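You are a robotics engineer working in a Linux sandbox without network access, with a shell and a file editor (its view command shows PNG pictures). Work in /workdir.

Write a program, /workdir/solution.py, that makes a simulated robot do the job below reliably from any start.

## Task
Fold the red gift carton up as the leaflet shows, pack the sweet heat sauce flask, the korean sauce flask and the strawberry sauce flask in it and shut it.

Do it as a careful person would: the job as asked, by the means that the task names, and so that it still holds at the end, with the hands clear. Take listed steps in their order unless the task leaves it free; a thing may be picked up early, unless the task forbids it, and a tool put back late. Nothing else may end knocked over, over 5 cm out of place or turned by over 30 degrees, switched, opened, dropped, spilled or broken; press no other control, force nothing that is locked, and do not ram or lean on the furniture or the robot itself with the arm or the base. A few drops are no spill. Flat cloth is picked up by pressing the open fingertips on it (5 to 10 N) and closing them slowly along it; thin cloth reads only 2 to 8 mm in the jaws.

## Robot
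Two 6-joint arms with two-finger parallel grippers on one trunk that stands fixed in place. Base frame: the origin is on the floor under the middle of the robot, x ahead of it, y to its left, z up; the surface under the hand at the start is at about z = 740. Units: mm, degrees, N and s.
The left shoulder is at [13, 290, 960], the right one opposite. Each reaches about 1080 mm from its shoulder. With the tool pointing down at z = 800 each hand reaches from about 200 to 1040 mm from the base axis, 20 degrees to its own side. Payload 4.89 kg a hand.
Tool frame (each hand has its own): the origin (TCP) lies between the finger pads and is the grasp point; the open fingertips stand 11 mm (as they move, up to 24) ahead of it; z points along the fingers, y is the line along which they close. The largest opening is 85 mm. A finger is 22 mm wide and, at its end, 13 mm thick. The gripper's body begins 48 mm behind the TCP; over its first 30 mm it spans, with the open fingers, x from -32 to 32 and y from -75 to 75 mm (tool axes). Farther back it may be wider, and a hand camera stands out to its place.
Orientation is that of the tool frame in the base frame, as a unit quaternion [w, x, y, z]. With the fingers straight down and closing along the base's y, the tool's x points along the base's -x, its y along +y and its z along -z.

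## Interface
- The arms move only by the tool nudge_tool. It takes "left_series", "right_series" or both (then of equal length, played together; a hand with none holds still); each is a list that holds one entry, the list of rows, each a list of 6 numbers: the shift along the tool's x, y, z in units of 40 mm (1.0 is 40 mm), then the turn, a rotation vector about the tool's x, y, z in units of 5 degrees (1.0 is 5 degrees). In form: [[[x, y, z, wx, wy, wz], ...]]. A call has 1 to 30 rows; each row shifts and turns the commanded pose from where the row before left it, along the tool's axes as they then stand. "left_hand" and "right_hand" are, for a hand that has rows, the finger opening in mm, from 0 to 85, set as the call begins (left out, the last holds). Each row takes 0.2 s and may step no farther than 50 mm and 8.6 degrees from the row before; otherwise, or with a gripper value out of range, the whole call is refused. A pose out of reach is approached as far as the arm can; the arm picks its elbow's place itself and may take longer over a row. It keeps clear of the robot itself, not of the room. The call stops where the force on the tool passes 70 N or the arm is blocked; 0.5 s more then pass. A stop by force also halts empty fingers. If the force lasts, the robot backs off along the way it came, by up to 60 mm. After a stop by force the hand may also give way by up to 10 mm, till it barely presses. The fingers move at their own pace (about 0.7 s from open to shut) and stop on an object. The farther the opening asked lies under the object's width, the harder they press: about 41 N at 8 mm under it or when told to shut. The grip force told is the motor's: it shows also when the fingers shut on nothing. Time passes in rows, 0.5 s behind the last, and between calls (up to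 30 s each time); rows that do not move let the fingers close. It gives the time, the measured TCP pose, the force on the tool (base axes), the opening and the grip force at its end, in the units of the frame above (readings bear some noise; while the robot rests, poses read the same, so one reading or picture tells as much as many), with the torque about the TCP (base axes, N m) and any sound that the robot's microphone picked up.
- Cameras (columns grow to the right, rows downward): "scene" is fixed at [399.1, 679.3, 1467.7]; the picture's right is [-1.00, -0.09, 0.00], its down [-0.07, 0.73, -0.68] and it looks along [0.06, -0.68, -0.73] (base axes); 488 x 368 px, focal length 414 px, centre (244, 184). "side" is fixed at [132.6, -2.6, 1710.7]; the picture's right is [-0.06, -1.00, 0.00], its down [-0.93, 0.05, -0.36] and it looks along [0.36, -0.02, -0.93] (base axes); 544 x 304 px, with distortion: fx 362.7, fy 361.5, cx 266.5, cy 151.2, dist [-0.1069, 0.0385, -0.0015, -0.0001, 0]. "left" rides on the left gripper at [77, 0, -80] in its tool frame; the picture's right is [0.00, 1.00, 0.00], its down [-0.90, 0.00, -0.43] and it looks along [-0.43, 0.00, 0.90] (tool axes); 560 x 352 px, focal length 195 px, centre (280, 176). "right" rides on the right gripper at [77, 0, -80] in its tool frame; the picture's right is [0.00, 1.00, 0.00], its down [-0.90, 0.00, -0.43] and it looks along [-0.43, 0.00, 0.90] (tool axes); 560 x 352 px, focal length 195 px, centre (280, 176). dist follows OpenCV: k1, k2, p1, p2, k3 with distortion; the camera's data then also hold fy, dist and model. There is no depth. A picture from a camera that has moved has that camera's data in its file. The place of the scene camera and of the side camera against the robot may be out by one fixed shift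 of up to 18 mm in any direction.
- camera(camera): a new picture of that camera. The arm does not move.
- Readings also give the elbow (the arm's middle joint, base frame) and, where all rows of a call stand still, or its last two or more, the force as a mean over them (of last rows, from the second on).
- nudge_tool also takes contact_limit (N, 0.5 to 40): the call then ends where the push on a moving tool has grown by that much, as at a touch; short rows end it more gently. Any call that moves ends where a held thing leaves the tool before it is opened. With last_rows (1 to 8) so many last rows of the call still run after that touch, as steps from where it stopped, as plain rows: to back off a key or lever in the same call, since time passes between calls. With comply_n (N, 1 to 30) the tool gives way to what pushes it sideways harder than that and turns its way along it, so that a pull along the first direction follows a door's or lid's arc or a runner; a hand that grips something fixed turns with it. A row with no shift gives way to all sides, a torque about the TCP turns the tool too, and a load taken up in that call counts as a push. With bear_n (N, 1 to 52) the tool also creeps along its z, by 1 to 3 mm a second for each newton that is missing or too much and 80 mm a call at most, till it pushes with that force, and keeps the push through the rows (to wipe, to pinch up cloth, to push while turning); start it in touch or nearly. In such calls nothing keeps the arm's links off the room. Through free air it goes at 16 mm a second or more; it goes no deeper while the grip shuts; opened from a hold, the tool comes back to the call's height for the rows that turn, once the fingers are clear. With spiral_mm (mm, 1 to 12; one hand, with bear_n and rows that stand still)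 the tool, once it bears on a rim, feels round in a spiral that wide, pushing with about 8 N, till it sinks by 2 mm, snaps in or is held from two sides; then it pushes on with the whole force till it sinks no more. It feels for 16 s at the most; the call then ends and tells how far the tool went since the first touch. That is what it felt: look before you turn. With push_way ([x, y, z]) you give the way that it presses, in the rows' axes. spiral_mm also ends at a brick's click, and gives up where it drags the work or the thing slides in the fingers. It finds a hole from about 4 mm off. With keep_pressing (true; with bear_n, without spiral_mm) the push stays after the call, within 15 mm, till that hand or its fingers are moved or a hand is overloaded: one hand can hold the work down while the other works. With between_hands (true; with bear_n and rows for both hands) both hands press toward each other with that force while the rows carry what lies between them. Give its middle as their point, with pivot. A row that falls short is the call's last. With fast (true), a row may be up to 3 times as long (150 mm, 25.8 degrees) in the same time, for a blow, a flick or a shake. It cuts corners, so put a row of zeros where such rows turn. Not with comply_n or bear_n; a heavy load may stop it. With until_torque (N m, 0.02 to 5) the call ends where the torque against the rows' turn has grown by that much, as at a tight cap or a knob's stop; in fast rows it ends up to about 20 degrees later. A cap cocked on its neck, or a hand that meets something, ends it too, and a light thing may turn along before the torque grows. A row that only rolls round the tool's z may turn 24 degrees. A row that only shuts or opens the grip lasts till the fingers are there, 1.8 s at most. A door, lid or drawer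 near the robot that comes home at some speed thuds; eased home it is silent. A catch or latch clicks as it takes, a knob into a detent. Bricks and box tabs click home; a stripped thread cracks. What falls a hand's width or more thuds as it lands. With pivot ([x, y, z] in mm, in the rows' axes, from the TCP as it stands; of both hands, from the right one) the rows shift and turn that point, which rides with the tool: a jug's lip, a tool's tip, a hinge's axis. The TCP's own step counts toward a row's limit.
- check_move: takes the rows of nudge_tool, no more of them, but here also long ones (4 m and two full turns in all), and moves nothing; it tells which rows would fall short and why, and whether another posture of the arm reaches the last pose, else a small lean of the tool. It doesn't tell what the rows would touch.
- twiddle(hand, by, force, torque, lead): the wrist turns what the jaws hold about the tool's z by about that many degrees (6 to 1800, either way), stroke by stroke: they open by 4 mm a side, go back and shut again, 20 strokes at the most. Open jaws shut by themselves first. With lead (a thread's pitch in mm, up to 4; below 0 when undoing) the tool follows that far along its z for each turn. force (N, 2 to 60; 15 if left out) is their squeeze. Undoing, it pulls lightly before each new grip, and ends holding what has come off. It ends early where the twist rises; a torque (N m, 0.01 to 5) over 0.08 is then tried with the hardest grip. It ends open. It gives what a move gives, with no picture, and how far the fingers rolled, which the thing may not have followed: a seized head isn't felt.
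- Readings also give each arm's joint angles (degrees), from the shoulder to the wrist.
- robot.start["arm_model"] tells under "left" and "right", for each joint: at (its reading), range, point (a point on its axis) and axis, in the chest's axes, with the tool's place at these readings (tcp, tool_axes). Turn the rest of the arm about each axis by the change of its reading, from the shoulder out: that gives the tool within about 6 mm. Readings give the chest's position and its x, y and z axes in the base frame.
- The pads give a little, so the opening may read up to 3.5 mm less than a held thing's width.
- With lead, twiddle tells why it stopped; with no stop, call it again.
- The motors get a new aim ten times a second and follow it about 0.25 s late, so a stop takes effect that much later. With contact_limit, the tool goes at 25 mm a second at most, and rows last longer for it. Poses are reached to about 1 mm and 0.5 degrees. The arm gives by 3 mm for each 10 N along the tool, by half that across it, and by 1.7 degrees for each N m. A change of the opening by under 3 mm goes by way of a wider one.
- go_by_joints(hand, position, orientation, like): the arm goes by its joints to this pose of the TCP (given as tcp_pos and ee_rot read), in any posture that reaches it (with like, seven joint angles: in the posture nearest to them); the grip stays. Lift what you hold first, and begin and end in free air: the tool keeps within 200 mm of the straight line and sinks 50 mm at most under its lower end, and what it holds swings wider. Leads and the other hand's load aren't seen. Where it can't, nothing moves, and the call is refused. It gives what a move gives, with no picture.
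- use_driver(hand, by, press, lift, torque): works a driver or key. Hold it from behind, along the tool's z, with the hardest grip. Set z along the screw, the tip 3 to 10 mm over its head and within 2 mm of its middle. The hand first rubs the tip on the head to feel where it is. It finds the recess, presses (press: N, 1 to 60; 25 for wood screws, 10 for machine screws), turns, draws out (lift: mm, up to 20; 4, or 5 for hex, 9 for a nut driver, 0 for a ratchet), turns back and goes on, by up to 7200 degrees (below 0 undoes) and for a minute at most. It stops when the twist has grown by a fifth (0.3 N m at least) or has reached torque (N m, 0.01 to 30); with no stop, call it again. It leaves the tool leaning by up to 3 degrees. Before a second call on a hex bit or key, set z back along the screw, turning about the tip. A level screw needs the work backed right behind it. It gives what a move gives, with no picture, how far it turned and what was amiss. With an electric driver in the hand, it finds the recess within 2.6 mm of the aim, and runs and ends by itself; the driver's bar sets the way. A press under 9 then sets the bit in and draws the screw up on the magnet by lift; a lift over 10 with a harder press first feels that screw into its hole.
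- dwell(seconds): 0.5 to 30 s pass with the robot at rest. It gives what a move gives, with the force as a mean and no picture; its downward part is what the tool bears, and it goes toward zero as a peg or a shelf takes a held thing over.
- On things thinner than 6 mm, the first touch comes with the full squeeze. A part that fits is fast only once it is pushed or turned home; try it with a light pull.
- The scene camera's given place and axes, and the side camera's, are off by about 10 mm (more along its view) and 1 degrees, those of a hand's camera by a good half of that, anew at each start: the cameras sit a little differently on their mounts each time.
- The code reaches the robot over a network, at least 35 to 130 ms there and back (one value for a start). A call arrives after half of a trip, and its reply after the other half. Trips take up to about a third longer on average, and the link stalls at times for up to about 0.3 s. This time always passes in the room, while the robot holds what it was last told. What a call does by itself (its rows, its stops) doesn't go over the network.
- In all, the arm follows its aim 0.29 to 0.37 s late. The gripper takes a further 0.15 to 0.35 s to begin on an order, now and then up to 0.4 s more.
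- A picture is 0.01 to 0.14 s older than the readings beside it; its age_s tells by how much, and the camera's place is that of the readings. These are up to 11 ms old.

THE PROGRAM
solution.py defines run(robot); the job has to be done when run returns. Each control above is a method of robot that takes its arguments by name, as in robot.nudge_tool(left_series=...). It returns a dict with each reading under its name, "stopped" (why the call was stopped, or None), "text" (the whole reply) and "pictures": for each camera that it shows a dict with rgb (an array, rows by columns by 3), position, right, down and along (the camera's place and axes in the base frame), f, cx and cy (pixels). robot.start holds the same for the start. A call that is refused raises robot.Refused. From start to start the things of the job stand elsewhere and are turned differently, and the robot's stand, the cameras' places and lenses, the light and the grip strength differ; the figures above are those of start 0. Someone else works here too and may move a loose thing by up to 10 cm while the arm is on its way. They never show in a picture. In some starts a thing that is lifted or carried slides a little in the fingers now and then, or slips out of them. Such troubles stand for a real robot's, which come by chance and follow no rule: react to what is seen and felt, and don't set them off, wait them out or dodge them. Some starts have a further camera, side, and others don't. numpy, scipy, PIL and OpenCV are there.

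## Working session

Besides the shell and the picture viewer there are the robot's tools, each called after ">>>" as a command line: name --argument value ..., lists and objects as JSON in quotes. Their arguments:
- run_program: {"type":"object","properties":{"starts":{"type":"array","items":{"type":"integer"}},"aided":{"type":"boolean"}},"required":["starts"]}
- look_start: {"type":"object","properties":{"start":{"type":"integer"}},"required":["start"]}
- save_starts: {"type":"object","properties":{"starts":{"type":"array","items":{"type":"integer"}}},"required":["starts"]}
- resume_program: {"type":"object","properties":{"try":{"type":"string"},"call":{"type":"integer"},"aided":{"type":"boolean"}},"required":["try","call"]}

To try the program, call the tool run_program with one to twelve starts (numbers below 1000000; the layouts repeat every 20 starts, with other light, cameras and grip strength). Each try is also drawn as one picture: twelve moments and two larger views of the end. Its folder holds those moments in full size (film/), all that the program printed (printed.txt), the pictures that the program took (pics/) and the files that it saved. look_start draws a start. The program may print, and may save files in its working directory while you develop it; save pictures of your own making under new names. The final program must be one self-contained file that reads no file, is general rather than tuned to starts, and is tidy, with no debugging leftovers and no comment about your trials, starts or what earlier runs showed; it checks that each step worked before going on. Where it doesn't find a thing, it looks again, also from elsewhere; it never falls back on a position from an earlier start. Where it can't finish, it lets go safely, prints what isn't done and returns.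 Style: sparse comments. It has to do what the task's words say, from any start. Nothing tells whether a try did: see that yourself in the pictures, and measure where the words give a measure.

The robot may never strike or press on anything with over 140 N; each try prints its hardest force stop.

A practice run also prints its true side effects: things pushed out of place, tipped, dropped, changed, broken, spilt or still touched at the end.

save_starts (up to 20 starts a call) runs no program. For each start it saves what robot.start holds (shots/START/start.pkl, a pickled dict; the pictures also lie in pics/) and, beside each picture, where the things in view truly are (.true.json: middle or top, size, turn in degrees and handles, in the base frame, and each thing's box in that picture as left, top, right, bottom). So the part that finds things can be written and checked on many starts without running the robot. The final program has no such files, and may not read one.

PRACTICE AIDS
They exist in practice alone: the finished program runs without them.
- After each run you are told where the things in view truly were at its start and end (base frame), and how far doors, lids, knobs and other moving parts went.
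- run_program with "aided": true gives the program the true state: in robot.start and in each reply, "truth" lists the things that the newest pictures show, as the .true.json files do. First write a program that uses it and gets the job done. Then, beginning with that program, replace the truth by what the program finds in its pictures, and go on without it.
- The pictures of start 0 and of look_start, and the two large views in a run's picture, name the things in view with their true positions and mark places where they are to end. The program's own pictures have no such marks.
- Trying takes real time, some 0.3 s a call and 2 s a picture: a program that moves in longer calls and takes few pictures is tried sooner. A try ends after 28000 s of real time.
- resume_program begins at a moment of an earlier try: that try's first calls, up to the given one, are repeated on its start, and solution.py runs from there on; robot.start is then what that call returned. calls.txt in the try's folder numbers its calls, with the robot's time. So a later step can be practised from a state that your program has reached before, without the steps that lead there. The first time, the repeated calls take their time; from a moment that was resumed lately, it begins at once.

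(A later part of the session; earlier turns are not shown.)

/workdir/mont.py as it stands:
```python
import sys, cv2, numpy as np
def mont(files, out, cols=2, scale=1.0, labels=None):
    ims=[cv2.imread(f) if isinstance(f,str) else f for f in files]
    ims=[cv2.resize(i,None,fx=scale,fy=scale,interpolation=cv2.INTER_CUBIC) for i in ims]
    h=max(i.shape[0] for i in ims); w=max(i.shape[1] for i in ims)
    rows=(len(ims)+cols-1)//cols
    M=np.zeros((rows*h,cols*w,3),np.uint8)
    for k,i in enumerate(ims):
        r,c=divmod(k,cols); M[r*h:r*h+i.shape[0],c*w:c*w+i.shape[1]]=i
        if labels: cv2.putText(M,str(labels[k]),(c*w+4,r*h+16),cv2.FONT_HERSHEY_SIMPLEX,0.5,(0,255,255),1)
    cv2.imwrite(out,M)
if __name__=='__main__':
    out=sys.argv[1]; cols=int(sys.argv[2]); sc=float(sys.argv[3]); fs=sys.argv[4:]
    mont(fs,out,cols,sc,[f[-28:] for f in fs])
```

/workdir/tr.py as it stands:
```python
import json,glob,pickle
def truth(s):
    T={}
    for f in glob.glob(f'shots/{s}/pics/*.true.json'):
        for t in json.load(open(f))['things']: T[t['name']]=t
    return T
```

View /workdir/v/a.png

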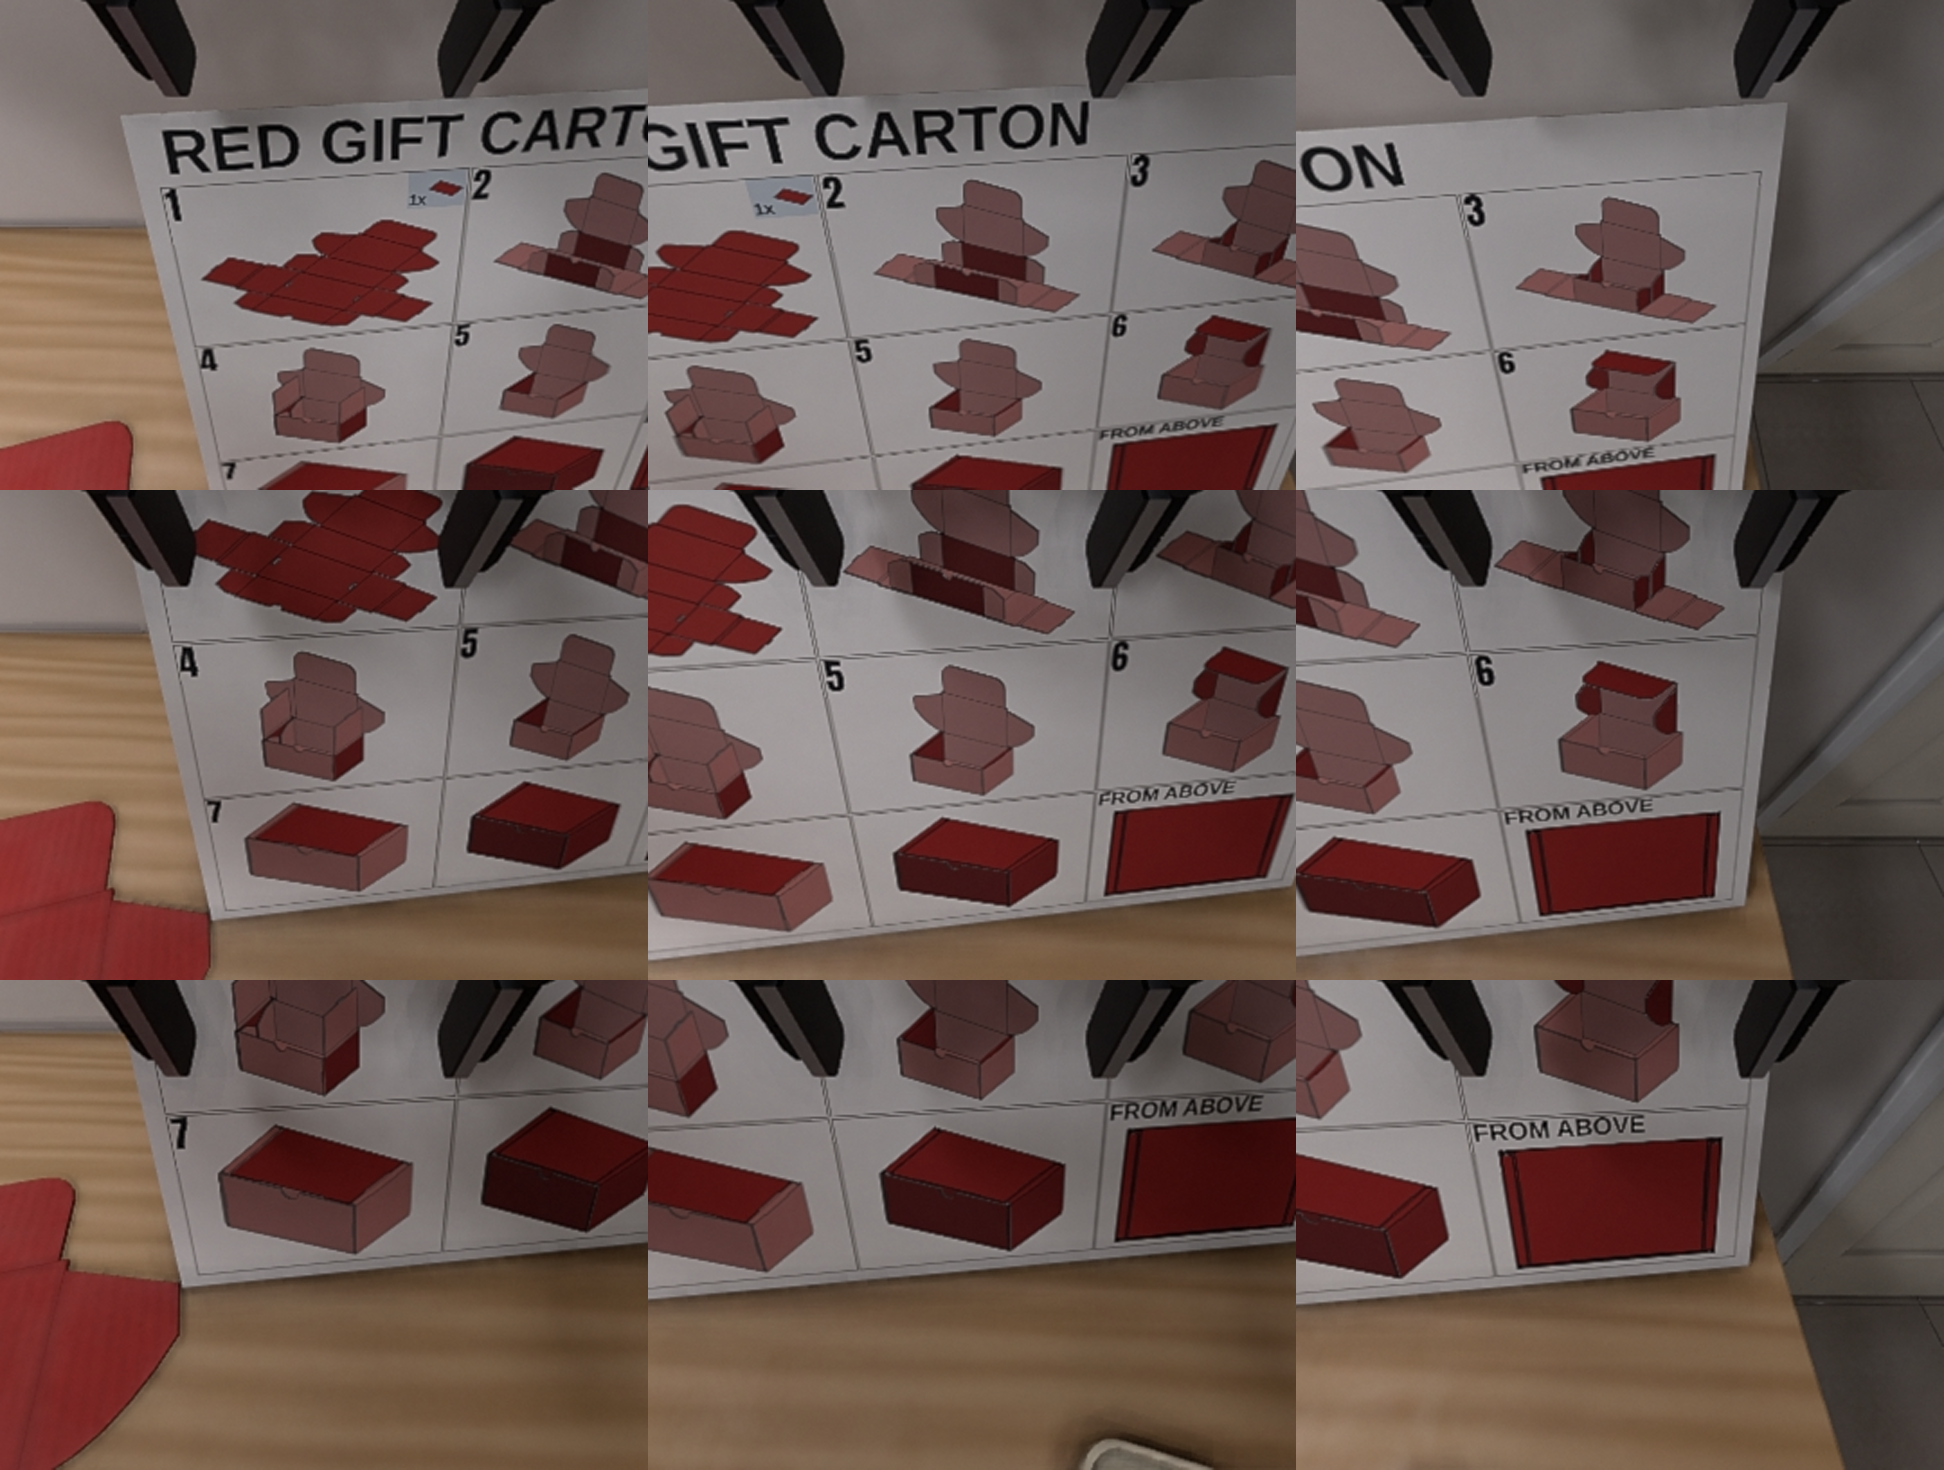

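View /workdir/v/b.png

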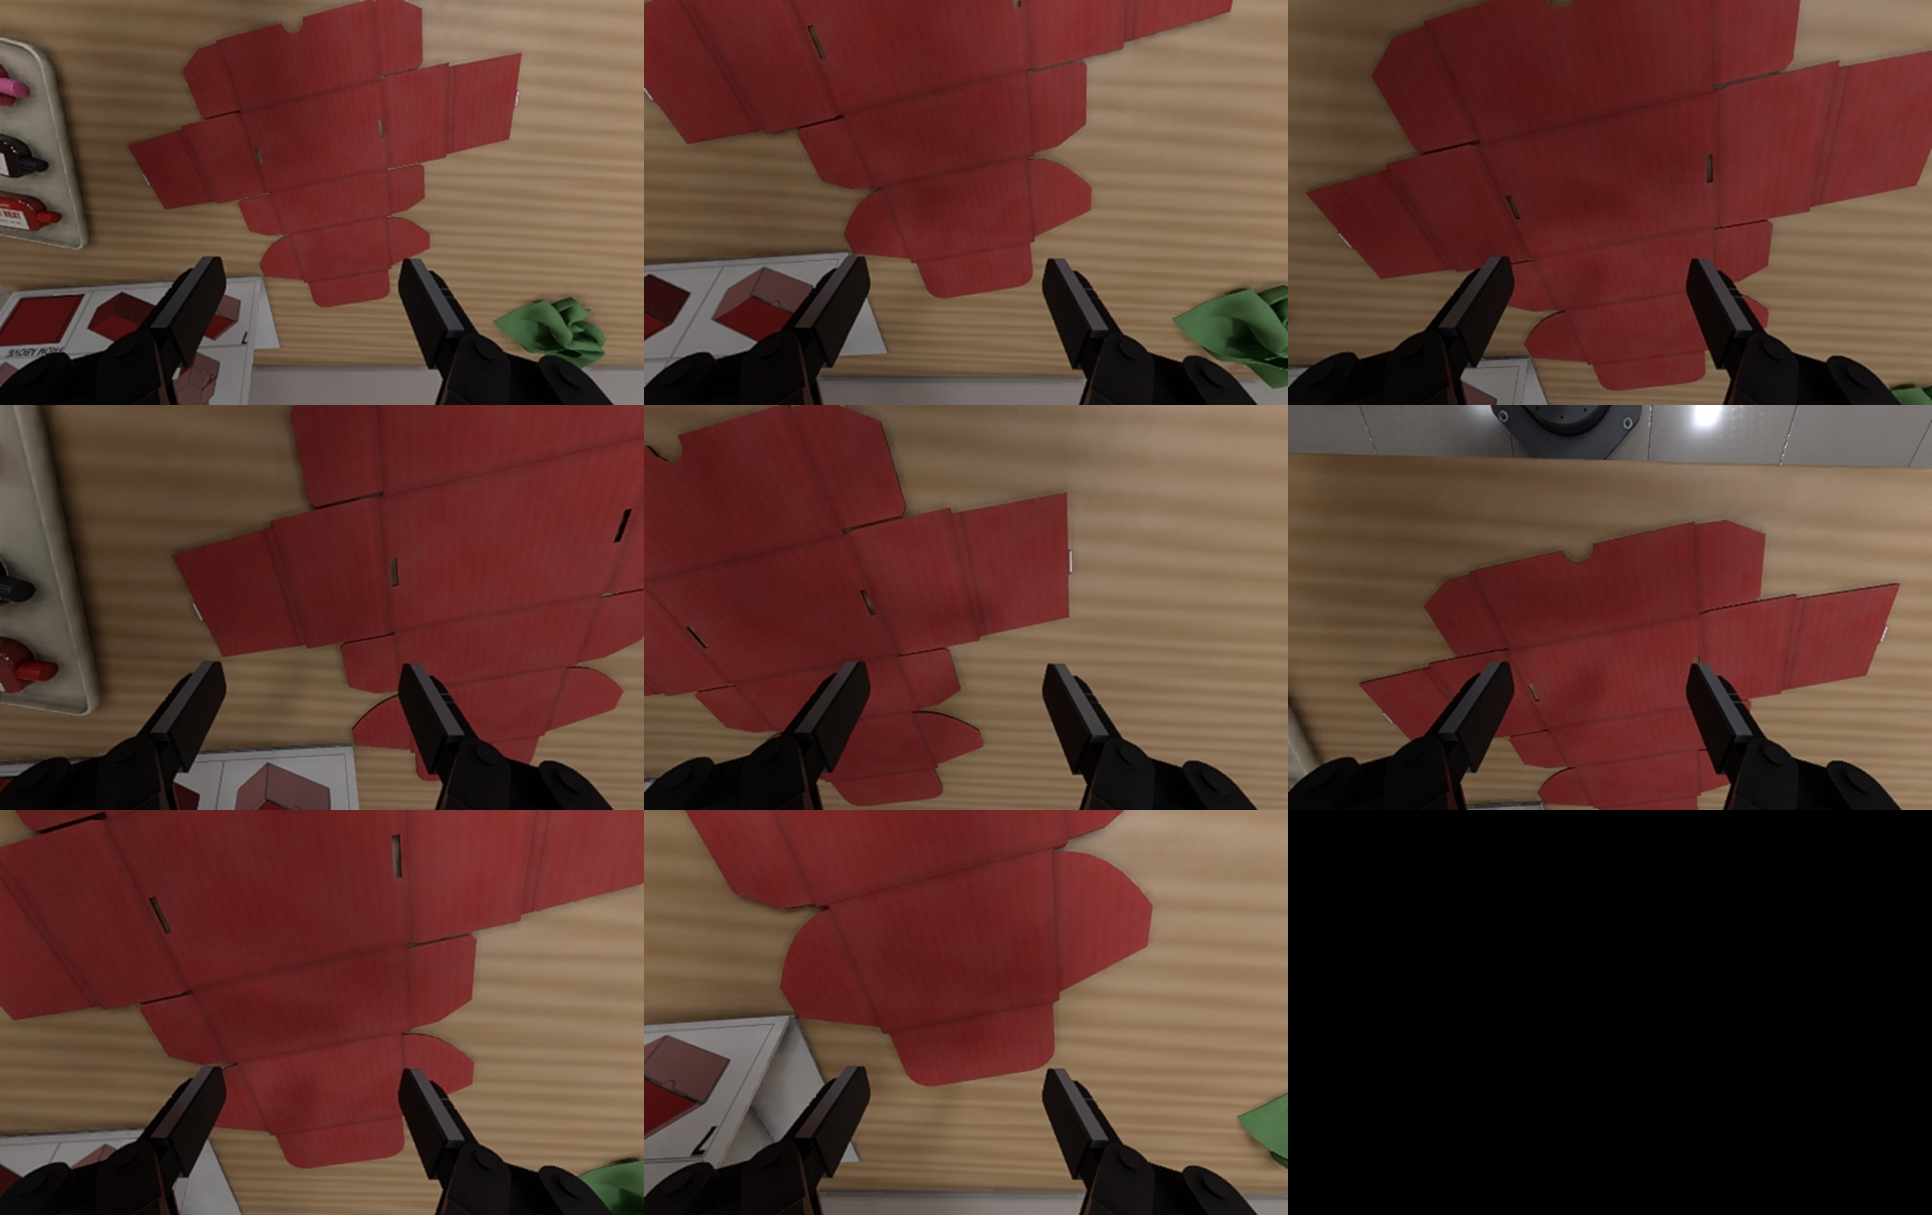

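```bash
cd /workdir; pip list 2>/dev/null | head -40; which gcc g++ cc; cat > lib.py <<'E'
import numpy as np, cv2
from scipy.spatial.transform import Rotation as Rot
np.set_printoptions(precision=1,suppress=True,linewidth=160)
A=lambda *v: np.array(v,float)
def quat2R(q): return Rot.from_quat([q[1],q[2],q[3],q[0]]).as_matrix()
def rot(axis,deg):
    a=np.array({'x':(1,0,0),'y':(0,1,0),'z':(0,0,1)}[axis] if isinstance(axis,str) else axis,float)
    return Rot.from_rotvec(a/np.linalg.norm(a)*np.radians(deg)).as_matrix()
DOWN=np.diag([-1.,1,-1])
def unit(v): v=np.array(v,float); return v/np.linalg.norm(v)
def frame(z,x):
    z=unit(z); x=np.array(x,float); x=unit(x-z*(x@z)); return np.c_[x,np.cross(z,x),z]
def tipz(gap):
    y=(gap/2+25.5-18-13.2+18)
    return 11+np.sqrt(57.5**2-(gap/2-5.7)**2)-44
def interp(p0,R0,way,step=40,astep=7.5):
    out=[]
    for p1,R1 in way:
        w=Rot.from_matrix(R0.T@R1).as_rotvec()
        n=int(max(1,np.ceil(np.linalg.norm(p1-p0)/step),np.ceil(np.degrees(np.linalg.norm(w))/astep)))
        for i in range(1,n+1): out.append((p0+(p1-p0)*i/n,R0@Rot.from_rotvec(w*i/n).as_matrix()))
        p0,R0=p1,R1
    return out
def rows_of(p0,R0,poses):
    rows=[]
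    for p,R in poses:
        rows.append([float(v) for v in np.r_[R0.T@(p-p0)/40,np.degrees(Rot.from_matrix(R0.T@R).as_rotvec())/5]])
        p0,R0=p,R
    return rows
class Bot:
    def __init__(s,robot):
        s.robot=robot; s.r=dict(robot.start); s.T={}
        s.cmd={h:s.pose(h) for h in('left','right')} if 'left_tcp_pos' in s.r else {}
        s.note(robot.start)
    def note(s,r):
        s.r.update(r)
        for t in r.get('truth',[]): s.T[t['name'].replace('red gift carton ','')]=t
        return r
    def pose(s,h): return np.array(s.r[h+'_tcp_pos']),quat2R(s.r[h+'_ee_rot'])
    def force(s,h): return np.array(s.r[h+'_force'])
    def move(s,left=None,right=None,step=40,astep=7.5,still=0,lg=None,rg=None,**k):
        P={h:interp(*s.cmd[h],w,step,astep) for h,w in(('left',left),('right',right)) if w is not None}
        n=max(len(v) for v in P.values())+still
        for h in P: P[h]+= [P[h][-1]]*(n-len(P[h]))
        if lg is not None:k['left_hand']=lg
        if rg is not None:k['right_hand']=rg
        for i in range(0,n,30):
            a={h+'_series':[rows_of(*s.cmd[h],P[h][i:i+30])] for h in P}
            r=s.note(s.robot.nudge_tool(**a,**k))
            for h in P: s.cmd[h]=P[h][i:i+30][-1]
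            if r['stopped'] or 'bear_n' in k or 'comply_n' in k:
                for h in P: s.cmd[h]=s.pose(h)
            if r['stopped']: print('  STOP',r['stopped']); break
        return r
    def go(s,h,p,R=None,g=None,**k):
        if g is not None:k[h[0]+'g']=g
        return s.move(**{h:[(np.array(p,float),s.cmd[h][1] if R is None else R)]},**k)
    def cam(s,c):
        r=s.note(s.robot.camera(camera=c)); return r['pictures'][c]
    def angles(s,cams=('scene',),tag=''):
        seen={}
        for c in cams:
            r=s.note(s.robot.camera(camera=c))
            for t in r.get('truth',[]):
                if 'now' in t: seen[t['name'].replace('red gift carton ','')]=t['now']
        c=s.T['red gift carton']
        print('ANG',tag,s.r['time'],c['centre'],c['yaw'],c['tilt'],{''.join(w[0] for w in k.split()):v for k,v in seen.items() if abs(v)>0.5})
        return seen
    def box(s):
        c=s.T['red gift carton']; return A(c['centre'][0],c['centre'][1],740),rot('z',c['yaw'])
E
cat > b.sh <<'E'
#!/bin/bash
cat "$@" > /workdir/solution.py
E
chmod +x b.sh
cat > e1.py <<'E'
def run(robot):
    b=Bot(robot); O,C=b.box()
    W=lambda *v:O+C@A(*v)
    def show(t,h): print(t,h,'cmd',C.T@(b.cmd[h][0]-O),'meas',C.T@(b.pose(h)[0]-O),'F',C.T@b.force(h),'gap',b.r[h+'_finger_gap'],b.r['time'])
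    RL=C@rot('y',-30)@rot('x',-15)@frame((0,0,-1),(-1,0,0))
    tip=lambda p,R:p-R[:,2]*24.4
    b.move(left=[(tip(W(-30,20,60),RL),RL)],lg=0); show('over','left')
    b.go('left',b.cmd['left'][0]); show('zero','left')
    b.go('left',b.cmd['left'][0],still=3); show('zero','left')
    b.go('left',tip(W(-30,20,20),RL),still=1); show('near','left')
    r=b.go('left',tip(W(-30,20,-5),RL),contact_limit=4); show('touch','left'); print(r['text'])
    r=b.go('left',b.cmd['left'][0],still=3); show('zero','left')
    r=b.go('left',b.cmd['left'][0]-A(0,0,2),still=3); show('2 down','left')
    r=b.go('left',b.cmd['left'][0],still=3); show('zero','left')
    r=b.go('left',b.cmd['left'][0],still=3); show('zero','left')
    r=b.go('left',b.cmd['left'][0],still=6,bear_n=15,keep_pressing=True,push_way=[float(v) for v in RL.T@A(0,0,-1)]); show('bear','left');print(r['text'])
    RR=C@frame((0,0,-1),(1,0,0))
    b.move(right=[(tip(W(50,-140,120),RR),RR),(tip(W(50,-140,12),RR),RR)],rg=0,still=2); show('over','right')
    r=b.go('right',tip(W(50,-140,-5),RR),contact_limit=3); show('touch','right');show('','left')
    r=b.go('right',b.cmd['right'][0],still=3); show('zero','right')
    r=b.go('right',b.cmd['right'][0]+A(0,0,1),still=3); show('up1','right')
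    r=b.go('right',b.cmd['right'][0]+C@A(0,20,0),contact_limit=3,step=2); show('edge','right');show('','left')
    b.angles(('scene','right'))
    pw=lambda v:[float(x) for x in RR.T@C@A(*v)]
    r=b.go('right',b.cmd['right'][0],still=3,bear_n=4,push_way=pw((0,1,0))); show('bear','right');print(r['text'])
    r=b.go('right',b.cmd['right'][0]+C@A(0,1,12),step=1.5,bear_n=4,push_way=pw((0,1,0))); show('lift','right')
    b.angles(('scene','right'))
    r=b.go('right',b.cmd['right'][0]+C@A(0,4,12),step=1.5,bear_n=4,push_way=pw((0,1,0))); show('lift','right')
    b.angles(('scene','right'))
    r=b.go('right',b.cmd['right'][0]+C@A(0,6,10),step=1.5,bear_n=4,push_way=pw((0,1,0))); show('lift','right')
    b.angles(('scene','right'))
    r=b.go('right',b.cmd['right'][0]+C@A(0,-20,0),step=5); show('back','right')
    b.angles(('scene','right'))
E
./b.sh lib.py e1.py
```

```text
which: no gcc in (/usr/local/sbin:/usr/local/bin:/usr/sbin:/usr/bin:/sbin:/bin)
which: no g++ in (/usr/local/sbin:/usr/local/bin:/usr/sbin:/usr/bin:/sbin:/bin)
which: no cc in (/usr/local/sbin:/usr/local/bin:/usr/sbin:/usr/bin:/sbin:/bin)
```

>>> run_program --starts '[0]' --aided true

```text
start 0: the program ran to its end; ended at 40 s after 30 calls; force stops 0; side effects: gift box is still touched; picture: runs/003_start0/film.png
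truly, at the start (base frame, mm): red gift carton middle [472.0, 132.0, 741.0], turned -77.0 degrees; sweet heat sauce flask middle [569.0, -274.0, 752.0], turned 79.0 degrees; red gift carton inside top [476.0, 133.0, 743.0], turned -77.0 degrees; korean sauce flask middle [490.0, -254.0, 752.0], turned 72.0 degrees; strawberry sauce flask middle [410.0, -234.0, 752.0], turned 78.0 degrees; gift carton leaflet middle [803.0, -158.0, 873.0], turned -85.0 degrees; red gift carton right back ear middle [578.0, 52.0, 741.0], turned to 0.0 degrees (shut 90.0, open 0.0); red gift carton back wall middle [557.0, 152.0, 741.0], turned to -0.0 degrees (shut 90.0, open 0.0); red gift carton right outer wall middle [499.0, 16.0, 741.0], turned to 0.0 degrees (shut 90.0, open 0.0); red gift carton right lid wing middle [661.0, 76.0, 741.0], turned to 0.0 degrees (shut 90.0, open 0.0); red gift carton lid middle [640.0, 171.0, 741.0], turned to -0.0 degrees (shut 90.0, open 0.0); cream flask tray middle [489.0, -257.0, 747.0], turned 76.0 degrees; red gift carton right wall top middle [507.0, -21.0, 741.0], turned to -0.0 degrees (shut 90.0, open 0.0); red gift carton left back ear middle [532.0, 252.0, 741.0], turned to 0.0 degrees (shut 90.0, open 0.0); red gift carton right inner wall middle [516.0, -58.0, 741.0], turned to -0.0 degrees (shut 90.0, open 0.0); red gift carton right front ear middle [412.0, 13.0, 741.0], turned to -0.0 degrees (shut 90.0, open 0.0)
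truly, at the end (base frame, mm): red gift carton middle [472.0, 132.0, 741.0], turned -77.0 degrees; sweet heat sauce flask middle [569.0, -274.0, 752.0], turned 79.0 degrees; red gift carton inside top [476.0, 133.0, 743.0], turned -77.0 degrees; korean sauce flask middle [490.0, -254.0, 752.0], turned 72.0 degrees; strawberry sauce flask middle [410.0, -234.0, 752.0], turned 78.0 degrees; red gift carton back wall middle [557.0, 152.0, 741.0], turned to 0.0 degrees (shut 90.0, open 0.0); red gift carton front wall middle [387.0, 113.0, 742.0], turned to -0.0 degrees (shut 90.0, open 0.0); red gift carton right front ear middle [412.0, 13.0, 742.0], turned to -0.0 degrees (shut 90.0, open 0.0); red gift carton left outer wall middle [445.0, 248.0, 741.0], turned to 0.0 degrees (shut 90.0, open 0.0); red gift carton left back ear middle [532.0, 252.0, 741.0], turned to 0.0 degrees (shut 90.0, open 0.0); red gift carton left wall top middle [436.0, 286.0, 742.0], turned to -0.0 degrees (shut 90.0, open 0.0); red gift carton left front ear middle [365.0, 213.0, 742.0], turned to 0.0 degrees (shut 90.0, open 0.0); red gift carton right outer wall middle [499.0, 16.0, 742.0], turned to 0.0 degrees (shut 90.0, open 0.0); red gift carton lid middle [640.0, 171.0, 742.0], turned to -0.0 degrees (shut 90.0, open 0.0); red gift carton left lid wing middle [617.0, 267.0, 741.0], turned to 0.0 degrees (shut 90.0, open 0.0); red gift carton right back ear middle [578.0, 52.0, 742.0], turned to 0.0 degrees (shut 90.0, open 0.0)
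truly, parts that move: red gift carton right back ear turns from 90 (shut) to 0 (open) degrees: 0 at the start, 0 to 0 on the way, 0 at the end; red gift carton back wall turns from 90 (shut) to 0 (open) degrees: -0 at the start, -0 to -0 on the way, 0 at the end; red gift carton right outer wall turns from 90 (shut) to 0 (open) degrees: 0 at the start, 0 to 0 on the way, 0 at the end; red gift carton right lid wing turns from 90 (shut) to 0 (open) degrees: 0 at the start, 0 to 0 on the way, 0 at the end; red gift carton lid turns from 90 (shut) to 0 (open) degrees: -0 at the start, -0 to -0 on the way, -0 at the end; red gift carton right wall top turns from 90 (shut) to 0 (open) degrees: -0 at the start, -0 to -0 on the way, -0 at the end; red gift carton left back ear turns from 90 (shut) to 0 (open) degrees: 0 at the start, 0 to 0 on the way, 0 at the end; red gift carton right inner wall turns from 90 (shut) to 0 (open) degrees: -0 at the start, -0 to -0 on the way, -0 at the end
0.3 -0.4  0.4] gap 0.0 21.4
  STOP stopped in row 1 (right hand): the force on the tool changed by as much as was asked; the commanded pose now lies on the row's line, as far along as the tool got
touch right cmd [  49.7 -144.1   24. ] meas [  49.7 -144.1   24. ] F [-0.  -0.6  2.9] gap 0.0 23.0
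 left cmd [-41.   28.3  28.2] meas [-41.   28.5  28.2] F [ 0.5 -3.1 16. ] gap 0.2 23.0
zero right cmd [  49.7 -144.1   24. ] meas [  49.7 -144.1   24. ] F [-0.4 -0.3  2.4] gap 0.0 24.6
up1 right cmd [  49.7 -144.1   25. ] meas [  49.9 -143.2   24.1] F [-0.3 -0.   0.8] gap 0.0 26.2
  STOP stopped in row 7 (right hand): the force on the tool changed by as much as was asked; the commanded pose now lies on the row's line, as far along as the tool got
edge right cmd [  50.2 -131.8   25.7] meas [  50.2 -131.8   25.7] F [-0.1  1.7  3.1] gap 0.0 28.1
 left cmd [-41.   28.3  28.2] meas [-41.   28.5  28.2] F [ 0.8 -2.2 14.9] gap 0.2 28.1
ANG  28.1 [472.0, 132.0, 741.0] -77.0 0 {}
bear right cmd [  50.6 -130.3   26.1] meas [  50.6 -130.3   26.1] F [ 0.3 -1.8  7.1] gap 0.0 30.0
time: 30.0
left_tcp_pos: [490.5, 178.4, 768.2]
left_ee_rot: [0.125, 0.622, 0.728, -0.259]
left_force: [-2.3, -0.3, 14.1]
left_mean force: [-2.36, -0.58, 14.07]
left_still pressing with: 15
left_ft_torque: [-0.08, 0.09, -0.02]
left_finger_gap: 0.2
left_grip_force: 31.4
left_joint angles: [-2.7, 26.3, 0.0, 127.5, 142.5, 58.3, -87.0]
left_elbow: [246.9, 422.0, 1340.5]
right_tcp_pos: [356.4, 53.4, 766.1]
right_ee_rot: [0.0, 0.783, -0.622, 0.001]
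right_force: [-1.7, -0.7, 7.1]
right_mean force: [-1.13, -0.52, 4.44]
right_ft_torque: [0.0, -0.01, 0.01]
right_finger_gap: 0.0
right_grip_force: 32.8
right_joint angles: [44.1, 30.3, 0.0, 114.1, 144.5, 90.2, -58.9]
right_elbow: [208.3, -266.0, 1327.9]
right joints allow a turn about the tool's z of: [230.0, -110.0]
chest position: [-0.3, -0.1, 959.8]
chest axes: [[1.0, 0.0, 0.0004], [0.0, 1.0, 0.0001], [-0.0004, -0.0001, 1.0]]
lift right cmd [  51. -122.   36.] meas [  51. -122.   36.] F [0.4 0.4 0.5] gap 0.0 32.5
ANG  32.5 [472.0, 132.0, 741.0] -77.0 0 {}
lift right cmd [  50.2 -107.5   47.7] meas [  50.2 -107.5   47.7] F [-0.3 -0.2  0.5] gap 0.0 35.4
ANG  35.4 [472.0, 132.0, 741.0] -77.0 0 {}
lift right cmd [ 50.4 -92.5  58.4] meas [ 50.4 -92.5  58.4] F [-0.1  0.6 -0.4] gap 0.0 38.0
ANG  38.0 [472.0, 132.0, 741.0] -77.0 0 {}
back right cmd [  50.4 -112.5   58.4] meas [  50.2 -112.6   58.6] F [-0.2  0.5  0.1] gap 0.0 40.1
ANG  40.1 [472.0, 132.0, 741.0] -77.0 0 {}
```

```bash
cd /workdir; cat > last.sh <<'E'
#!/bin/bash
ls -d /workdir/runs/* | sort | tail -1
E
chmod +x last.sh; grep -v -E '^(right_|left_|chest|time)' $(./last.sh)/printed.txt | cut -c1-250
```

```text
over left cmd [-41.8  26.3  80.4] meas [-41.   28.1  79.5] F [ 0.3  0.4 -0.3] gap 0.2 3.2
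zero left cmd [-41.8  26.3  80.4] meas [-41.1  28.1  79.4] F [ 0.2 -0.1 -0.5] gap 0.2 4.1
zero left cmd [-41.8  26.3  80.4] meas [-41.1  28.1  79.4] F [-0.7 -0.1  0. ] gap 0.2 5.7
near left cmd [-41.8  26.3  40.4] meas [-39.6  27.9  39.3] F [-0.6 -0.2 -0.5] gap 0.2 6.9
  STOP stopped in row 1 (left hand): the force on the tool changed by as much as was asked; the commanded pose now lies on the row's line, as far along as the tool got
touch left cmd [-41.2  28.4  29.7] meas [-41.2  28.4  29.7] F [-0.4  0.7  0.5] gap 0.2 8.3
left joints allow a turn about the tool's z of: [80.0, -260.0]
stopped in row 1 (left hand): the force on the tool changed by as much as was asked; the commanded pose now lies on the row's line, as far along as the tool got
zero left cmd [-41.2  28.4  29.7] meas [-41.1  28.3  29.9] F [-0.4  0.4 -0.7] gap 0.2 9.9
2 down left cmd [-41.2  28.4  27.7] meas [-41.2  28.3  29.3] F [ 0.2 -0.1  3.4] gap 0.2 11.5
zero left cmd [-41.2  28.4  27.7] meas [-41.2  28.3  29.3] F [ 0.5 -0.4  2.9] gap 0.2 13.1
zero left cmd [-41.2  28.4  27.7] meas [-41.2  28.3  29.3] F [-0.8  0.2  2.6] gap 0.2 14.6
bear left cmd [-41.   28.3  28.2] meas [-41.   28.3  28.2] F [-0.5 -3.3 14.7] gap 0.2 16.8
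left joints allow a turn about the tool's z of: [80.0, -260.0]
over right cmd [  50.  -140.    36.4] meas [  49.6 -144.7   37.6] F [ 0.3 -0.4  0.4] gap 0.0 21.4
  STOP stopped in row 1 (right hand): the force on the tool changed by as much as was asked; the commanded pose now lies on the row's line, as far along as the tool got
touch right cmd [  49.7 -144.1   24. ] meas [  49.7 -144.1   24. ] F [-0.  -0.6  2.9] gap 0.0 23.0
 left cmd [-41.   28.3  28.2] meas [-41.   28.5  28.2] F [ 0.5 -3.1 16. ] gap 0.2 23.0
zero right cmd [  49.7 -144.1   24. ] meas [  49.7 -144.1   24. ] F [-0.4 -0.3  2.4] gap 0.0 24.6
up1 right cmd [  49.7 -144.1   25. ] meas [  49.9 -143.2   24.1] F [-0.3 -0.   0.8] gap 0.0 26.2
  STOP stopped in row 7 (right hand): the force on the tool changed by as much as was asked; the commanded pose now lies on the row's line, as far along as the tool got
edge right cmd [  50.2 -131.8   25.7] meas [  50.2 -131.8   25.7] F [-0.1  1.7  3.1] gap 0.0 28.1
 left cmd [-41.   28.3  28.2] meas [-41.   28.5  28.2] F [ 0.8 -2.2 14.9] gap 0.2 28.1
ANG  28.1 [472.0, 132.0, 741.0] -77.0 0 {}
bear right cmd [  50.6 -130.3   26.1] meas [  50.6 -130.3   26.1] F [ 0.3 -1.8  7.1] gap 0.0 30.0
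right joints allow a turn about the tool's z of: [230.0, -110.0]
lift right cmd [  51. -122.   36.] meas [  51. -122.   36.] F [0.4 0.4 0.5] gap 0.0 32.5
ANG  32.5 [472.0, 132.0, 741.0] -77.0 0 {}
lift right cmd [  50.2 -107.5   47.7] meas [  50.2 -107.5   47.7] F [-0.3 -0.2  0.5] gap 0.0 35.4
ANG  35.4 [472.0, 132.0, 741.0] -77.0 0 {}
lift right cmd [ 50.4 -92.5  58.4] meas [ 50.4 -92.5  58.4] F [-0.1  0.6 -0.4] gap 0.0 38.0
ANG  38.0 [472.0, 132.0, 741.0] -77.0 0 {}
back right cmd [  50.4 -112.5   58.4] meas [  50.2 -112.6   58.6] F [-0.2  0.5  0.1] gap 0.0 40.1
ANG  40.1 [472.0, 132.0, 741.0] -77.0 0 {}
```

```bash
cd /workdir; cat >> lib.py <<'E'
_LOG=open('log.txt','w')
def print(*a):
    _LOG.write(' '.join(str(x) for x in a)+'\n'); _LOG.flush()
E
cat > e2.py <<'E'
def run(robot):
    b=Bot(robot); O,C=b.box()
    W=lambda *v:O+C@A(*v)
    def show(t,h):
        e=np.degrees(Rot.from_matrix(b.pose(h)[1]@b.cmd[h][1].T).as_rotvec())
        print(t,h[0],'cmd',C.T@(b.cmd[h][0]-O),'meas',C.T@(b.pose(h)[0]-O),'rerr',e,'F',C.T@np.array(b.r.get(h+'_mean force',b.force(h))),b.r['time']); b.r.pop(h+'_mean force',None)
    def fine(h,p,R=None,**k):
        R=b.cmd[h][1] if R is None else R
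        b.cmd[h]=b.pose(h); return b.go(h,p,R,**k)
    RL=C@rot('y',-35)@rot('x',-20)@frame((0,0,-1),(-1,0,0))
    tip=lambda p,R:p-R[:,2]*24.2
    RR=C@rot('x',-3)@frame((0,0,-1),(0,-1,0))
    b.move(left=[(tip(W(-30,20,80),RL),RL),(tip(W(-30,20,20),RL),RL)],right=[(tip(W(50,-142,120),RR),RR),(tip(W(50,-142,20),RR),RR)],lg=0,rg=0); show('over','left');show('over','right')
    r=b.go('left',b.cmd['left'][0],still=8,bear_n=15,keep_pressing=True,push_way=[float(v) for v in RL.T@A(0,0,-1)]); show('bear','left')
    fine('right',tip(W(50,-142,10),RR)); show('fine','right')
    for d in ((0,0,-1),(0,0,-1),(0,1,0),(1,0,0),(0,0,1),(0,0,-4)):
        b.go('right',b.cmd['right'][0]+C@A(*d)); show(str(d),'right')
    r=b.go('right',tip(W(50,-142,-5),RR),contact_limit=2,step=1.5); show('touch','right')
    r=b.go('right',b.cmd['right'][0],still=2); show('zero','right')
    for i in range(12):
        r=b.go('right',b.cmd['right'][0]+C@A(0,5 if i==0 else 1,0),still=2); 
        f=C.T@np.array(b.r['right_mean force']); show('in','right')
        if f[1]<-3.5: break
    for i in range(3):
        r=b.go('right',b.cmd['right'][0]+C@A(0,0.2*i,3),still=2,step=1); show('lift','right')
    b.angles(('right',))
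    b.angles(('scene',))
E
./b.sh lib.py e2.py
```

```text
(no output)
```

>>> run_program --starts '[0]' --aided true

```text
start 0: the program ran to its end; ended at 32 s after 23 calls; force stops 0; side effects: gift box is still touched; picture: runs/004_start0/film.png
truly, at the start (base frame, mm): red gift carton middle [472.0, 132.0, 741.0], turned -77.0 degrees; sweet heat sauce flask middle [569.0, -274.0, 752.0], turned 79.0 degrees; red gift carton inside top [476.0, 133.0, 743.0], turned -77.0 degrees; korean sauce flask middle [490.0, -254.0, 752.0], turned 72.0 degrees; strawberry sauce flask middle [410.0, -234.0, 752.0], turned 78.0 degrees; gift carton leaflet middle [803.0, -158.0, 873.0], turned -85.0 degrees; red gift carton right back ear middle [578.0, 52.0, 741.0], turned to 0.0 degrees (shut 90.0, open 0.0); red gift carton back wall middle [557.0, 152.0, 741.0], turned to -0.0 degrees (shut 90.0, open 0.0); red gift carton right outer wall middle [499.0, 16.0, 741.0], turned to 0.0 degrees (shut 90.0, open 0.0); red gift carton right lid wing middle [661.0, 76.0, 741.0], turned to 0.0 degrees (shut 90.0, open 0.0); red gift carton lid middle [640.0, 171.0, 741.0], turned to -0.0 degrees (shut 90.0, open 0.0); cream flask tray middle [489.0, -257.0, 747.0], turned 76.0 degrees; red gift carton right wall top middle [507.0, -21.0, 741.0], turned to -0.0 degrees (shut 90.0, open 0.0); red gift carton left back ear middle [532.0, 252.0, 741.0], turned to 0.0 degrees (shut 90.0, open 0.0); red gift carton right inner wall middle [516.0, -58.0, 741.0], turned to -0.0 degrees (shut 90.0, open 0.0); red gift carton right front ear middle [412.0, 13.0, 741.0], turned to -0.0 degrees (shut 90.0, open 0.0)
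truly, at the end (base frame, mm): red gift carton middle [473.0, 132.0, 741.0], turned -77.0 degrees; sweet heat sauce flask middle [569.0, -274.0, 752.0], turned 79.0 degrees; red gift carton inside top [477.0, 133.0, 743.0], turned -77.0 degrees; korean sauce flask middle [490.0, -254.0, 752.0], turned 72.0 degrees; strawberry sauce flask middle [410.0, -234.0, 752.0], turned 78.0 degrees; red gift carton front wall middle [389.0, 112.0, 742.0], turned to 1.3 degrees (shut 90.0, open 0.0); red gift carton back wall middle [558.0, 153.0, 741.0], turned to 0.0 degrees (shut 90.0, open 0.0); red gift carton right front ear middle [414.0, 13.0, 742.0], turned to -0.0 degrees (shut 90.0, open 0.0); red gift carton left outer wall middle [445.0, 248.0, 741.0], turned to 0.0 degrees (shut 90.0, open 0.0); red gift carton left back ear middle [532.0, 252.0, 742.0], turned to 0.0 degrees (shut 90.0, open 0.0); red gift carton left wall top middle [436.0, 286.0, 742.0], turned to -0.0 degrees (shut 90.0, open 0.0); red gift carton left front ear middle [366.0, 212.0, 742.0], turned to 0.0 degrees (shut 90.0, open 0.0); red gift carton right outer wall middle [501.0, 17.0, 742.0], turned to 0.0 degrees (shut 90.0, open 0.0); red gift carton lid middle [641.0, 173.0, 742.0], turned to -0.0 degrees (shut 90.0, open 0.0); red gift carton left lid wing middle [617.0, 268.0, 742.0], turned to 0.0 degrees (shut 90.0, open 0.0); red gift carton right back ear middle [580.0, 52.0, 742.0], turned to 0.0 degrees (shut 90.0, open 0.0)
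truly, parts that move: red gift carton right back ear turns from 90 (shut) to 0 (open) degrees: 0 at the start, 0 to 0 on the way, 0 at the end; red gift carton back wall turns from 90 (shut) to 0 (open) degrees: -0 at the start, -0 to -0 on the way, 0 at the end; red gift carton right outer wall turns from 90 (shut) to 0 (open) degrees: 0 at the start, 0 to 0 on the way, 0 at the end; red gift carton right lid wing turns from 90 (shut) to 0 (open) degrees: 0 at the start, 0 to 0 on the way, 0 at the end; red gift carton lid turns from 90 (shut) to 0 (open) degrees: -0 at the start, -0 to -0 on the way, -0 at the end; red gift carton right wall top turns from 90 (shut) to 0 (open) degrees: -0 at the start, -0 to -0 on the way, -0 at the end; red gift carton left back ear turns from 90 (shut) to 0 (open) degrees: 0 at the start, 0 to 0 on the way, 0 at the end; red gift carton right inner wall turns from 90 (shut) to 0 (open) degrees: -0 at the start, -0 to -0 on the way, -0 at the end
```

```bash
cd /workdir; cat $(./last.sh)/log.txt | cut -c1-200; ls $(./last.sh) $(./last.sh)/pics
```

```text
over l cmd [-43.   28.3  38.6] meas [-41.9  28.8  39.8] rerr [-0.   0.3 -0.3] F [ 0.2  0.6 -0.3] 3.8
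over r cmd [  50.  -140.7   44.2] meas [  51.1 -140.1   45. ] rerr [-0.   0.1 -0. ] F [-0.1 -0.3 -0.2] 3.8
bear l cmd [-42.   28.   27.7] meas [-42.   28.   27.7] rerr [0. 0. 0.] F [-0.2 -2.2 10.2] 6.3
fine r cmd [  50.  -140.7   34.2] meas [  49.3 -142.3   33.1] rerr [-0.   0.1 -0. ] F [ 0.   0.1 -0.4] 7.3
(0, 0, -1) r cmd [  50.  -140.7   33.2] meas [  49.2 -141.6   32.4] rerr [ 0.1  0.  -0. ] F [ 0.   0.1 -0.1] 8.3
(0, 0, -1) r cmd [  50.  -140.7   32.2] meas [  49.6 -141.8   31.6] rerr [ 0.1  0.  -0. ] F [-0.1 -0.2  0.7] 9.3
(0, 1, 0) r cmd [  50.  -139.7   32.2] meas [  49.  -140.4   31.6] rerr [ 0.1  0.  -0. ] F [-0.2  0.   0.5] 10.2
(1, 0, 0) r cmd [  51.  -139.7   32.2] meas [  50.2 -139.6   31.7] rerr [ 0.1  0.  -0. ] F [-0.1  0.1  0.9] 11.2
(0, 0, 1) r cmd [  51.  -139.7   33.2] meas [  49.9 -140.8   32.9] rerr [ 0.1  0.  -0. ] F [-0.5  0.4 -0.5] 12.2
(0, 0, -4) r cmd [  51.  -139.7   29.2] meas [  49.9 -141.1   29.2] rerr [ 0.1  0.  -0. ] F [-0.  -1.  -0.5] 13.2
  STOP stopped in row 5 (right hand): the force on the tool changed by as much as was asked; the commanded pose now lies on the row's line, as far along as the tool got
touch r cmd [  49.9 -140.6   24.4] meas [  49.9 -140.6   24.4] rerr [0. 0. 0.] F [-0.6 -0.2 -0.6] 15.0
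zero r cmd [  49.9 -140.6   24.4] meas [  50.  -140.7   24.5] rerr [ 0.1  0.  -0. ] F [-0.1 -0.1  0.3] 16.4
in r cmd [  49.9 -135.6   24.4] meas [  49.  -135.9   24.8] rerr [ 0.1  0.  -0. ] F [-0.   0.1  0.1] 17.8
in r cmd [  49.9 -134.6   24.4] meas [  49.1 -135.1   24.7] rerr [ 0.1  0.  -0. ] F [-0.3  0.2  0.2] 19.2
in r cmd [  49.9 -133.6   24.4] meas [  49.4 -134.1   24.5] rerr [0. 0. 0.] F [-0.2 -0.   0.1] 20.6
in r cmd [  49.9 -132.6   24.4] meas [  49.6 -133.2   24.4] rerr [ 0.1  0.  -0. ] F [-0.   0.2  0.1] 22.0
in r cmd [  49.9 -131.6   24.4] meas [  49.7 -132.4   24.6] rerr [ 0.1  0.  -0. ] F [ 0.3 -0.2 -0. ] 23.3
in r cmd [  49.9 -130.6   24.4] meas [  49.8 -132.1   24.3] rerr [ 0.1  0.1 -0. ] F [ 0.  -2.2  1.4] 24.7
in r cmd [  49.9 -129.6   24.4] meas [  49.7 -131.6   24.4] rerr [-0.2  0.3 -0.1] F [ 1.6 -4.9  0.7] 26.1
lift r cmd [  49.9 -129.6   27.4] meas [  50.3 -130.6   26.9] rerr [-0.   0.2 -0. ] F [ 1.1 -3.8 -0.4] 27.9
lift r cmd [  49.9 -129.4   30.4] meas [  50.3 -130.1   30.4] rerr [ 0.1  0.  -0. ] F [-0.   0.1 -0.2] 29.8
lift r cmd [  49.9 -129.    33.4] meas [  49.8 -129.1   33.5] rerr [ 0.1  0.  -0. ] F [-0.  -0.1  0.1] 31.8
ANG  31.8 [473.0, 132.0, 741.0] -77.0 0 {'fw': 1.3}
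ANG  31.8 [473.0, 132.0, 741.0] -77.0 0 {'fw': 1.3}
/workdir/runs/004_start0:
calls.txt
film
film.png
log.txt
pics
printed.txt
solution.py

/workdir/runs/004_start0/pics:
000_left.json
000_left.png
000_right.json
000_right.png
000_scene.json
000_scene.png
000_side.json
000_side.png
027_right.json
027_right.png
028_scene.json
028_scene.png
```

>>> save_starts --starts '[20,40,60,80,100]'

```text
shots/20: start.pkl, pics/000_scene.true.json, pics/000_right.true.json, pics/000_left.true.json, pics/000_side.true.json
shots/40: start.pkl, pics/000_scene.true.json, pics/000_right.true.json, pics/000_left.true.json, pics/000_side.true.json
shots/60: start.pkl, pics/000_scene.true.json, pics/000_right.true.json, pics/000_left.true.json, pics/000_side.true.json
shots/80: start.pkl, pics/000_scene.true.json, pics/000_right.true.json, pics/000_left.true.json, pics/000_side.true.json
shots/100: start.pkl, pics/000_scene.true.json, pics/000_right.true.json, pics/000_left.true.json, pics/000_side.true.json
```

```bash
cd /workdir; python3 -c "
from tr import *
for s in (0,20,40,60,80,100):
    d=pickle.load(open(f'shots/{s}/start.pkl','rb')); T=truth(s)
    print(s,d['pictures']['scene']['position'],d['pictures']['left']['f'],d['pictures']['left']['rgb'].shape,list(d['pictures']),T['red gift carton']['centre'],T['red gift carton']['yaw'],d['left_tcp_pos'], T['korean sauce flask']['centre'])
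for s in range(1,20):
    d=pickle.load(open(f'shots/{s}/start.pkl','rb'))
    print(s,[(k,v['rgb'].shape[:2],v['f'],'dist' in v) for k,v in d['pictures'].items()])
"; python3 mont.py v/a.png 2 1.5 $(./last.sh)/pics/027_right.png $(./last.sh)/pics/028_scene.png
```

```text
0 [ 399.1  679.3 1467.7] 194.6 (352, 560, 3) ['scene', 'right', 'left', 'side'] [472.0, 132.0, 741.0] -77.0 [552.1, 96.9, 1072.7] [490.0, -254.0, 752.0]
20 [ 296.6  630.8 1494.7] 194.6 (352, 560, 3) ['scene', 'right', 'left', 'side'] [472.0, 133.0, 741.0] -77.0 [632.7, 146.1, 1064.9] [490.0, -254.0, 752.0]
40 [   3.1  623.2 1324.6] 194.6 (352, 560, 3) ['scene', 'right', 'left', 'side'] [472.0, 132.0, 741.0] -77.0 [539.1, 153.9, 1051.9] [490.0, -254.0, 752.0]
60 [   2.6 -856.7 1610.1] 194.6 (352, 560, 3) ['scene', 'right', 'left', 'side'] [472.0, 133.0, 741.0] -77.0 [680.0, 186.3, 1000.2] [490.0, -254.0, 752.0]
80 [ 134.9 -389.8 1597. ] 194.6 (352, 560, 3) ['scene', 'right', 'left', 'side'] [472.0, 132.0, 741.0] -77.0 [670.9, 244.2, 1022.5] [490.0, -254.0, 752.0]
100 [ -27.1 -854.3 1592.8] 194.6 (352, 560, 3) ['scene', 'right', 'left', 'side'] [472.0, 132.0, 741.0] -77.0 [634.7, 134.7, 1007.6] [490.0, -254.0, 752.0]
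1 [('scene', (368, 488), 390.8, False), ('right', (352, 560), 194.6, False), ('left', (352, 560), 194.6, False), ('side', (304, 544), 247.1, True)]
2 [('scene', (368, 488), 505.5, False), ('right', (352, 560), 194.6, False), ('left', (352, 560), 194.6, False), ('side', (304, 544), 275.8, True)]
3 [('scene', (368, 488), 450.9, False), ('right', (352, 560), 194.6, False), ('left', (352, 560), 194.6, False), ('side', (304, 544), 382.1, True)]
4 [('scene', (368, 488), 505.5, False), ('right', (352, 560), 194.6, False), ('left', (352, 560), 194.6, False), ('side', (304, 544), 345.4, True)]
5 [('scene', (368, 488), 505.5, False), ('right', (352, 560), 194.6, False), ('left', (352, 560), 194.6, False), ('side', (304, 544), 308.6, True)]
6 [('scene', (368, 488), 495.2, False), ('right', (352, 560), 194.6, False), ('left', (352, 560), 194.6, False), ('side', (304, 544), 382.1, True)]
7 [('scene', (368, 488), 505.5, False), ('right', (352, 560), 194.6, False), ('left', (352, 560), 194.6, False), ('side', (304, 544), 303.2, True)]
8 [('scene', (368, 488), 398.5, False), ('right', (352, 560), 194.6, False), ('left', (352, 560), 194.6, False), ('side', (304, 544), 283.1, True)]
9 [('scene', (368, 488), 361.8, False), ('right', (352, 560), 194.6, False), ('left', (352, 560), 194.6, False), ('side', (304, 544), 269.1, True)]
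10 [('scene', (368, 488), 360.5, False), ('right', (352, 560), 194.6, False), ('left', (352, 560), 194.6, False), ('side', (304, 544), 359.3, True)]
11 [('scene', (368, 488), 505.5, False), ('right', (352, 560), 194.6, False), ('left', (352, 560), 194.6, False), ('side', (304, 544), 279.1, True)]
12 [('scene', (368, 488), 467.5, False), ('right', (352, 560), 194.6, False), ('left', (352, 560), 194.6, False), ('side', (304, 544), 323.6, True)]
13 [('scene', (368, 488), 505.5, False), ('right', (352, 560), 194.6, False), ('left', (352, 560), 194.6, False), ('side', (304, 544), 382.1, True)]
14 [('scene', (368, 488), 505.5, False), ('right', (352, 560), 194.6, False), ('left', (352, 560), 194.6, False), ('side', (304, 544), 356.8, True)]
15 [('scene', (368, 488), 505.5, False), ('right', (352, 560), 194.6, False), ('left', (352, 560), 194.6, False), ('side', (304, 544), 331.8, True)]
16 [('scene', (368, 488), 505.5, False), ('right', (352, 560), 194.6, False), ('left', (352, 560), 194.6, False), ('side', (304, 544), 281.7, True)]
17 [('scene', (368, 488), 505.3, False), ('right', (352, 560), 194.6, False), ('left', (352, 560), 194.6, False), ('side', (304, 544), 382.1, True)]
18 [('scene', (368, 488), 505.5, False), ('right', (352, 560), 194.6, False), ('left', (352, 560), 194.6, False), ('side', (304, 544), 327.4, True)]
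19 [('scene', (368, 488), 484.9, False), ('right', (352, 560), 194.6, False), ('left', (352, 560), 194.6, False), ('side', (304, 544), 382.1, True)]
```

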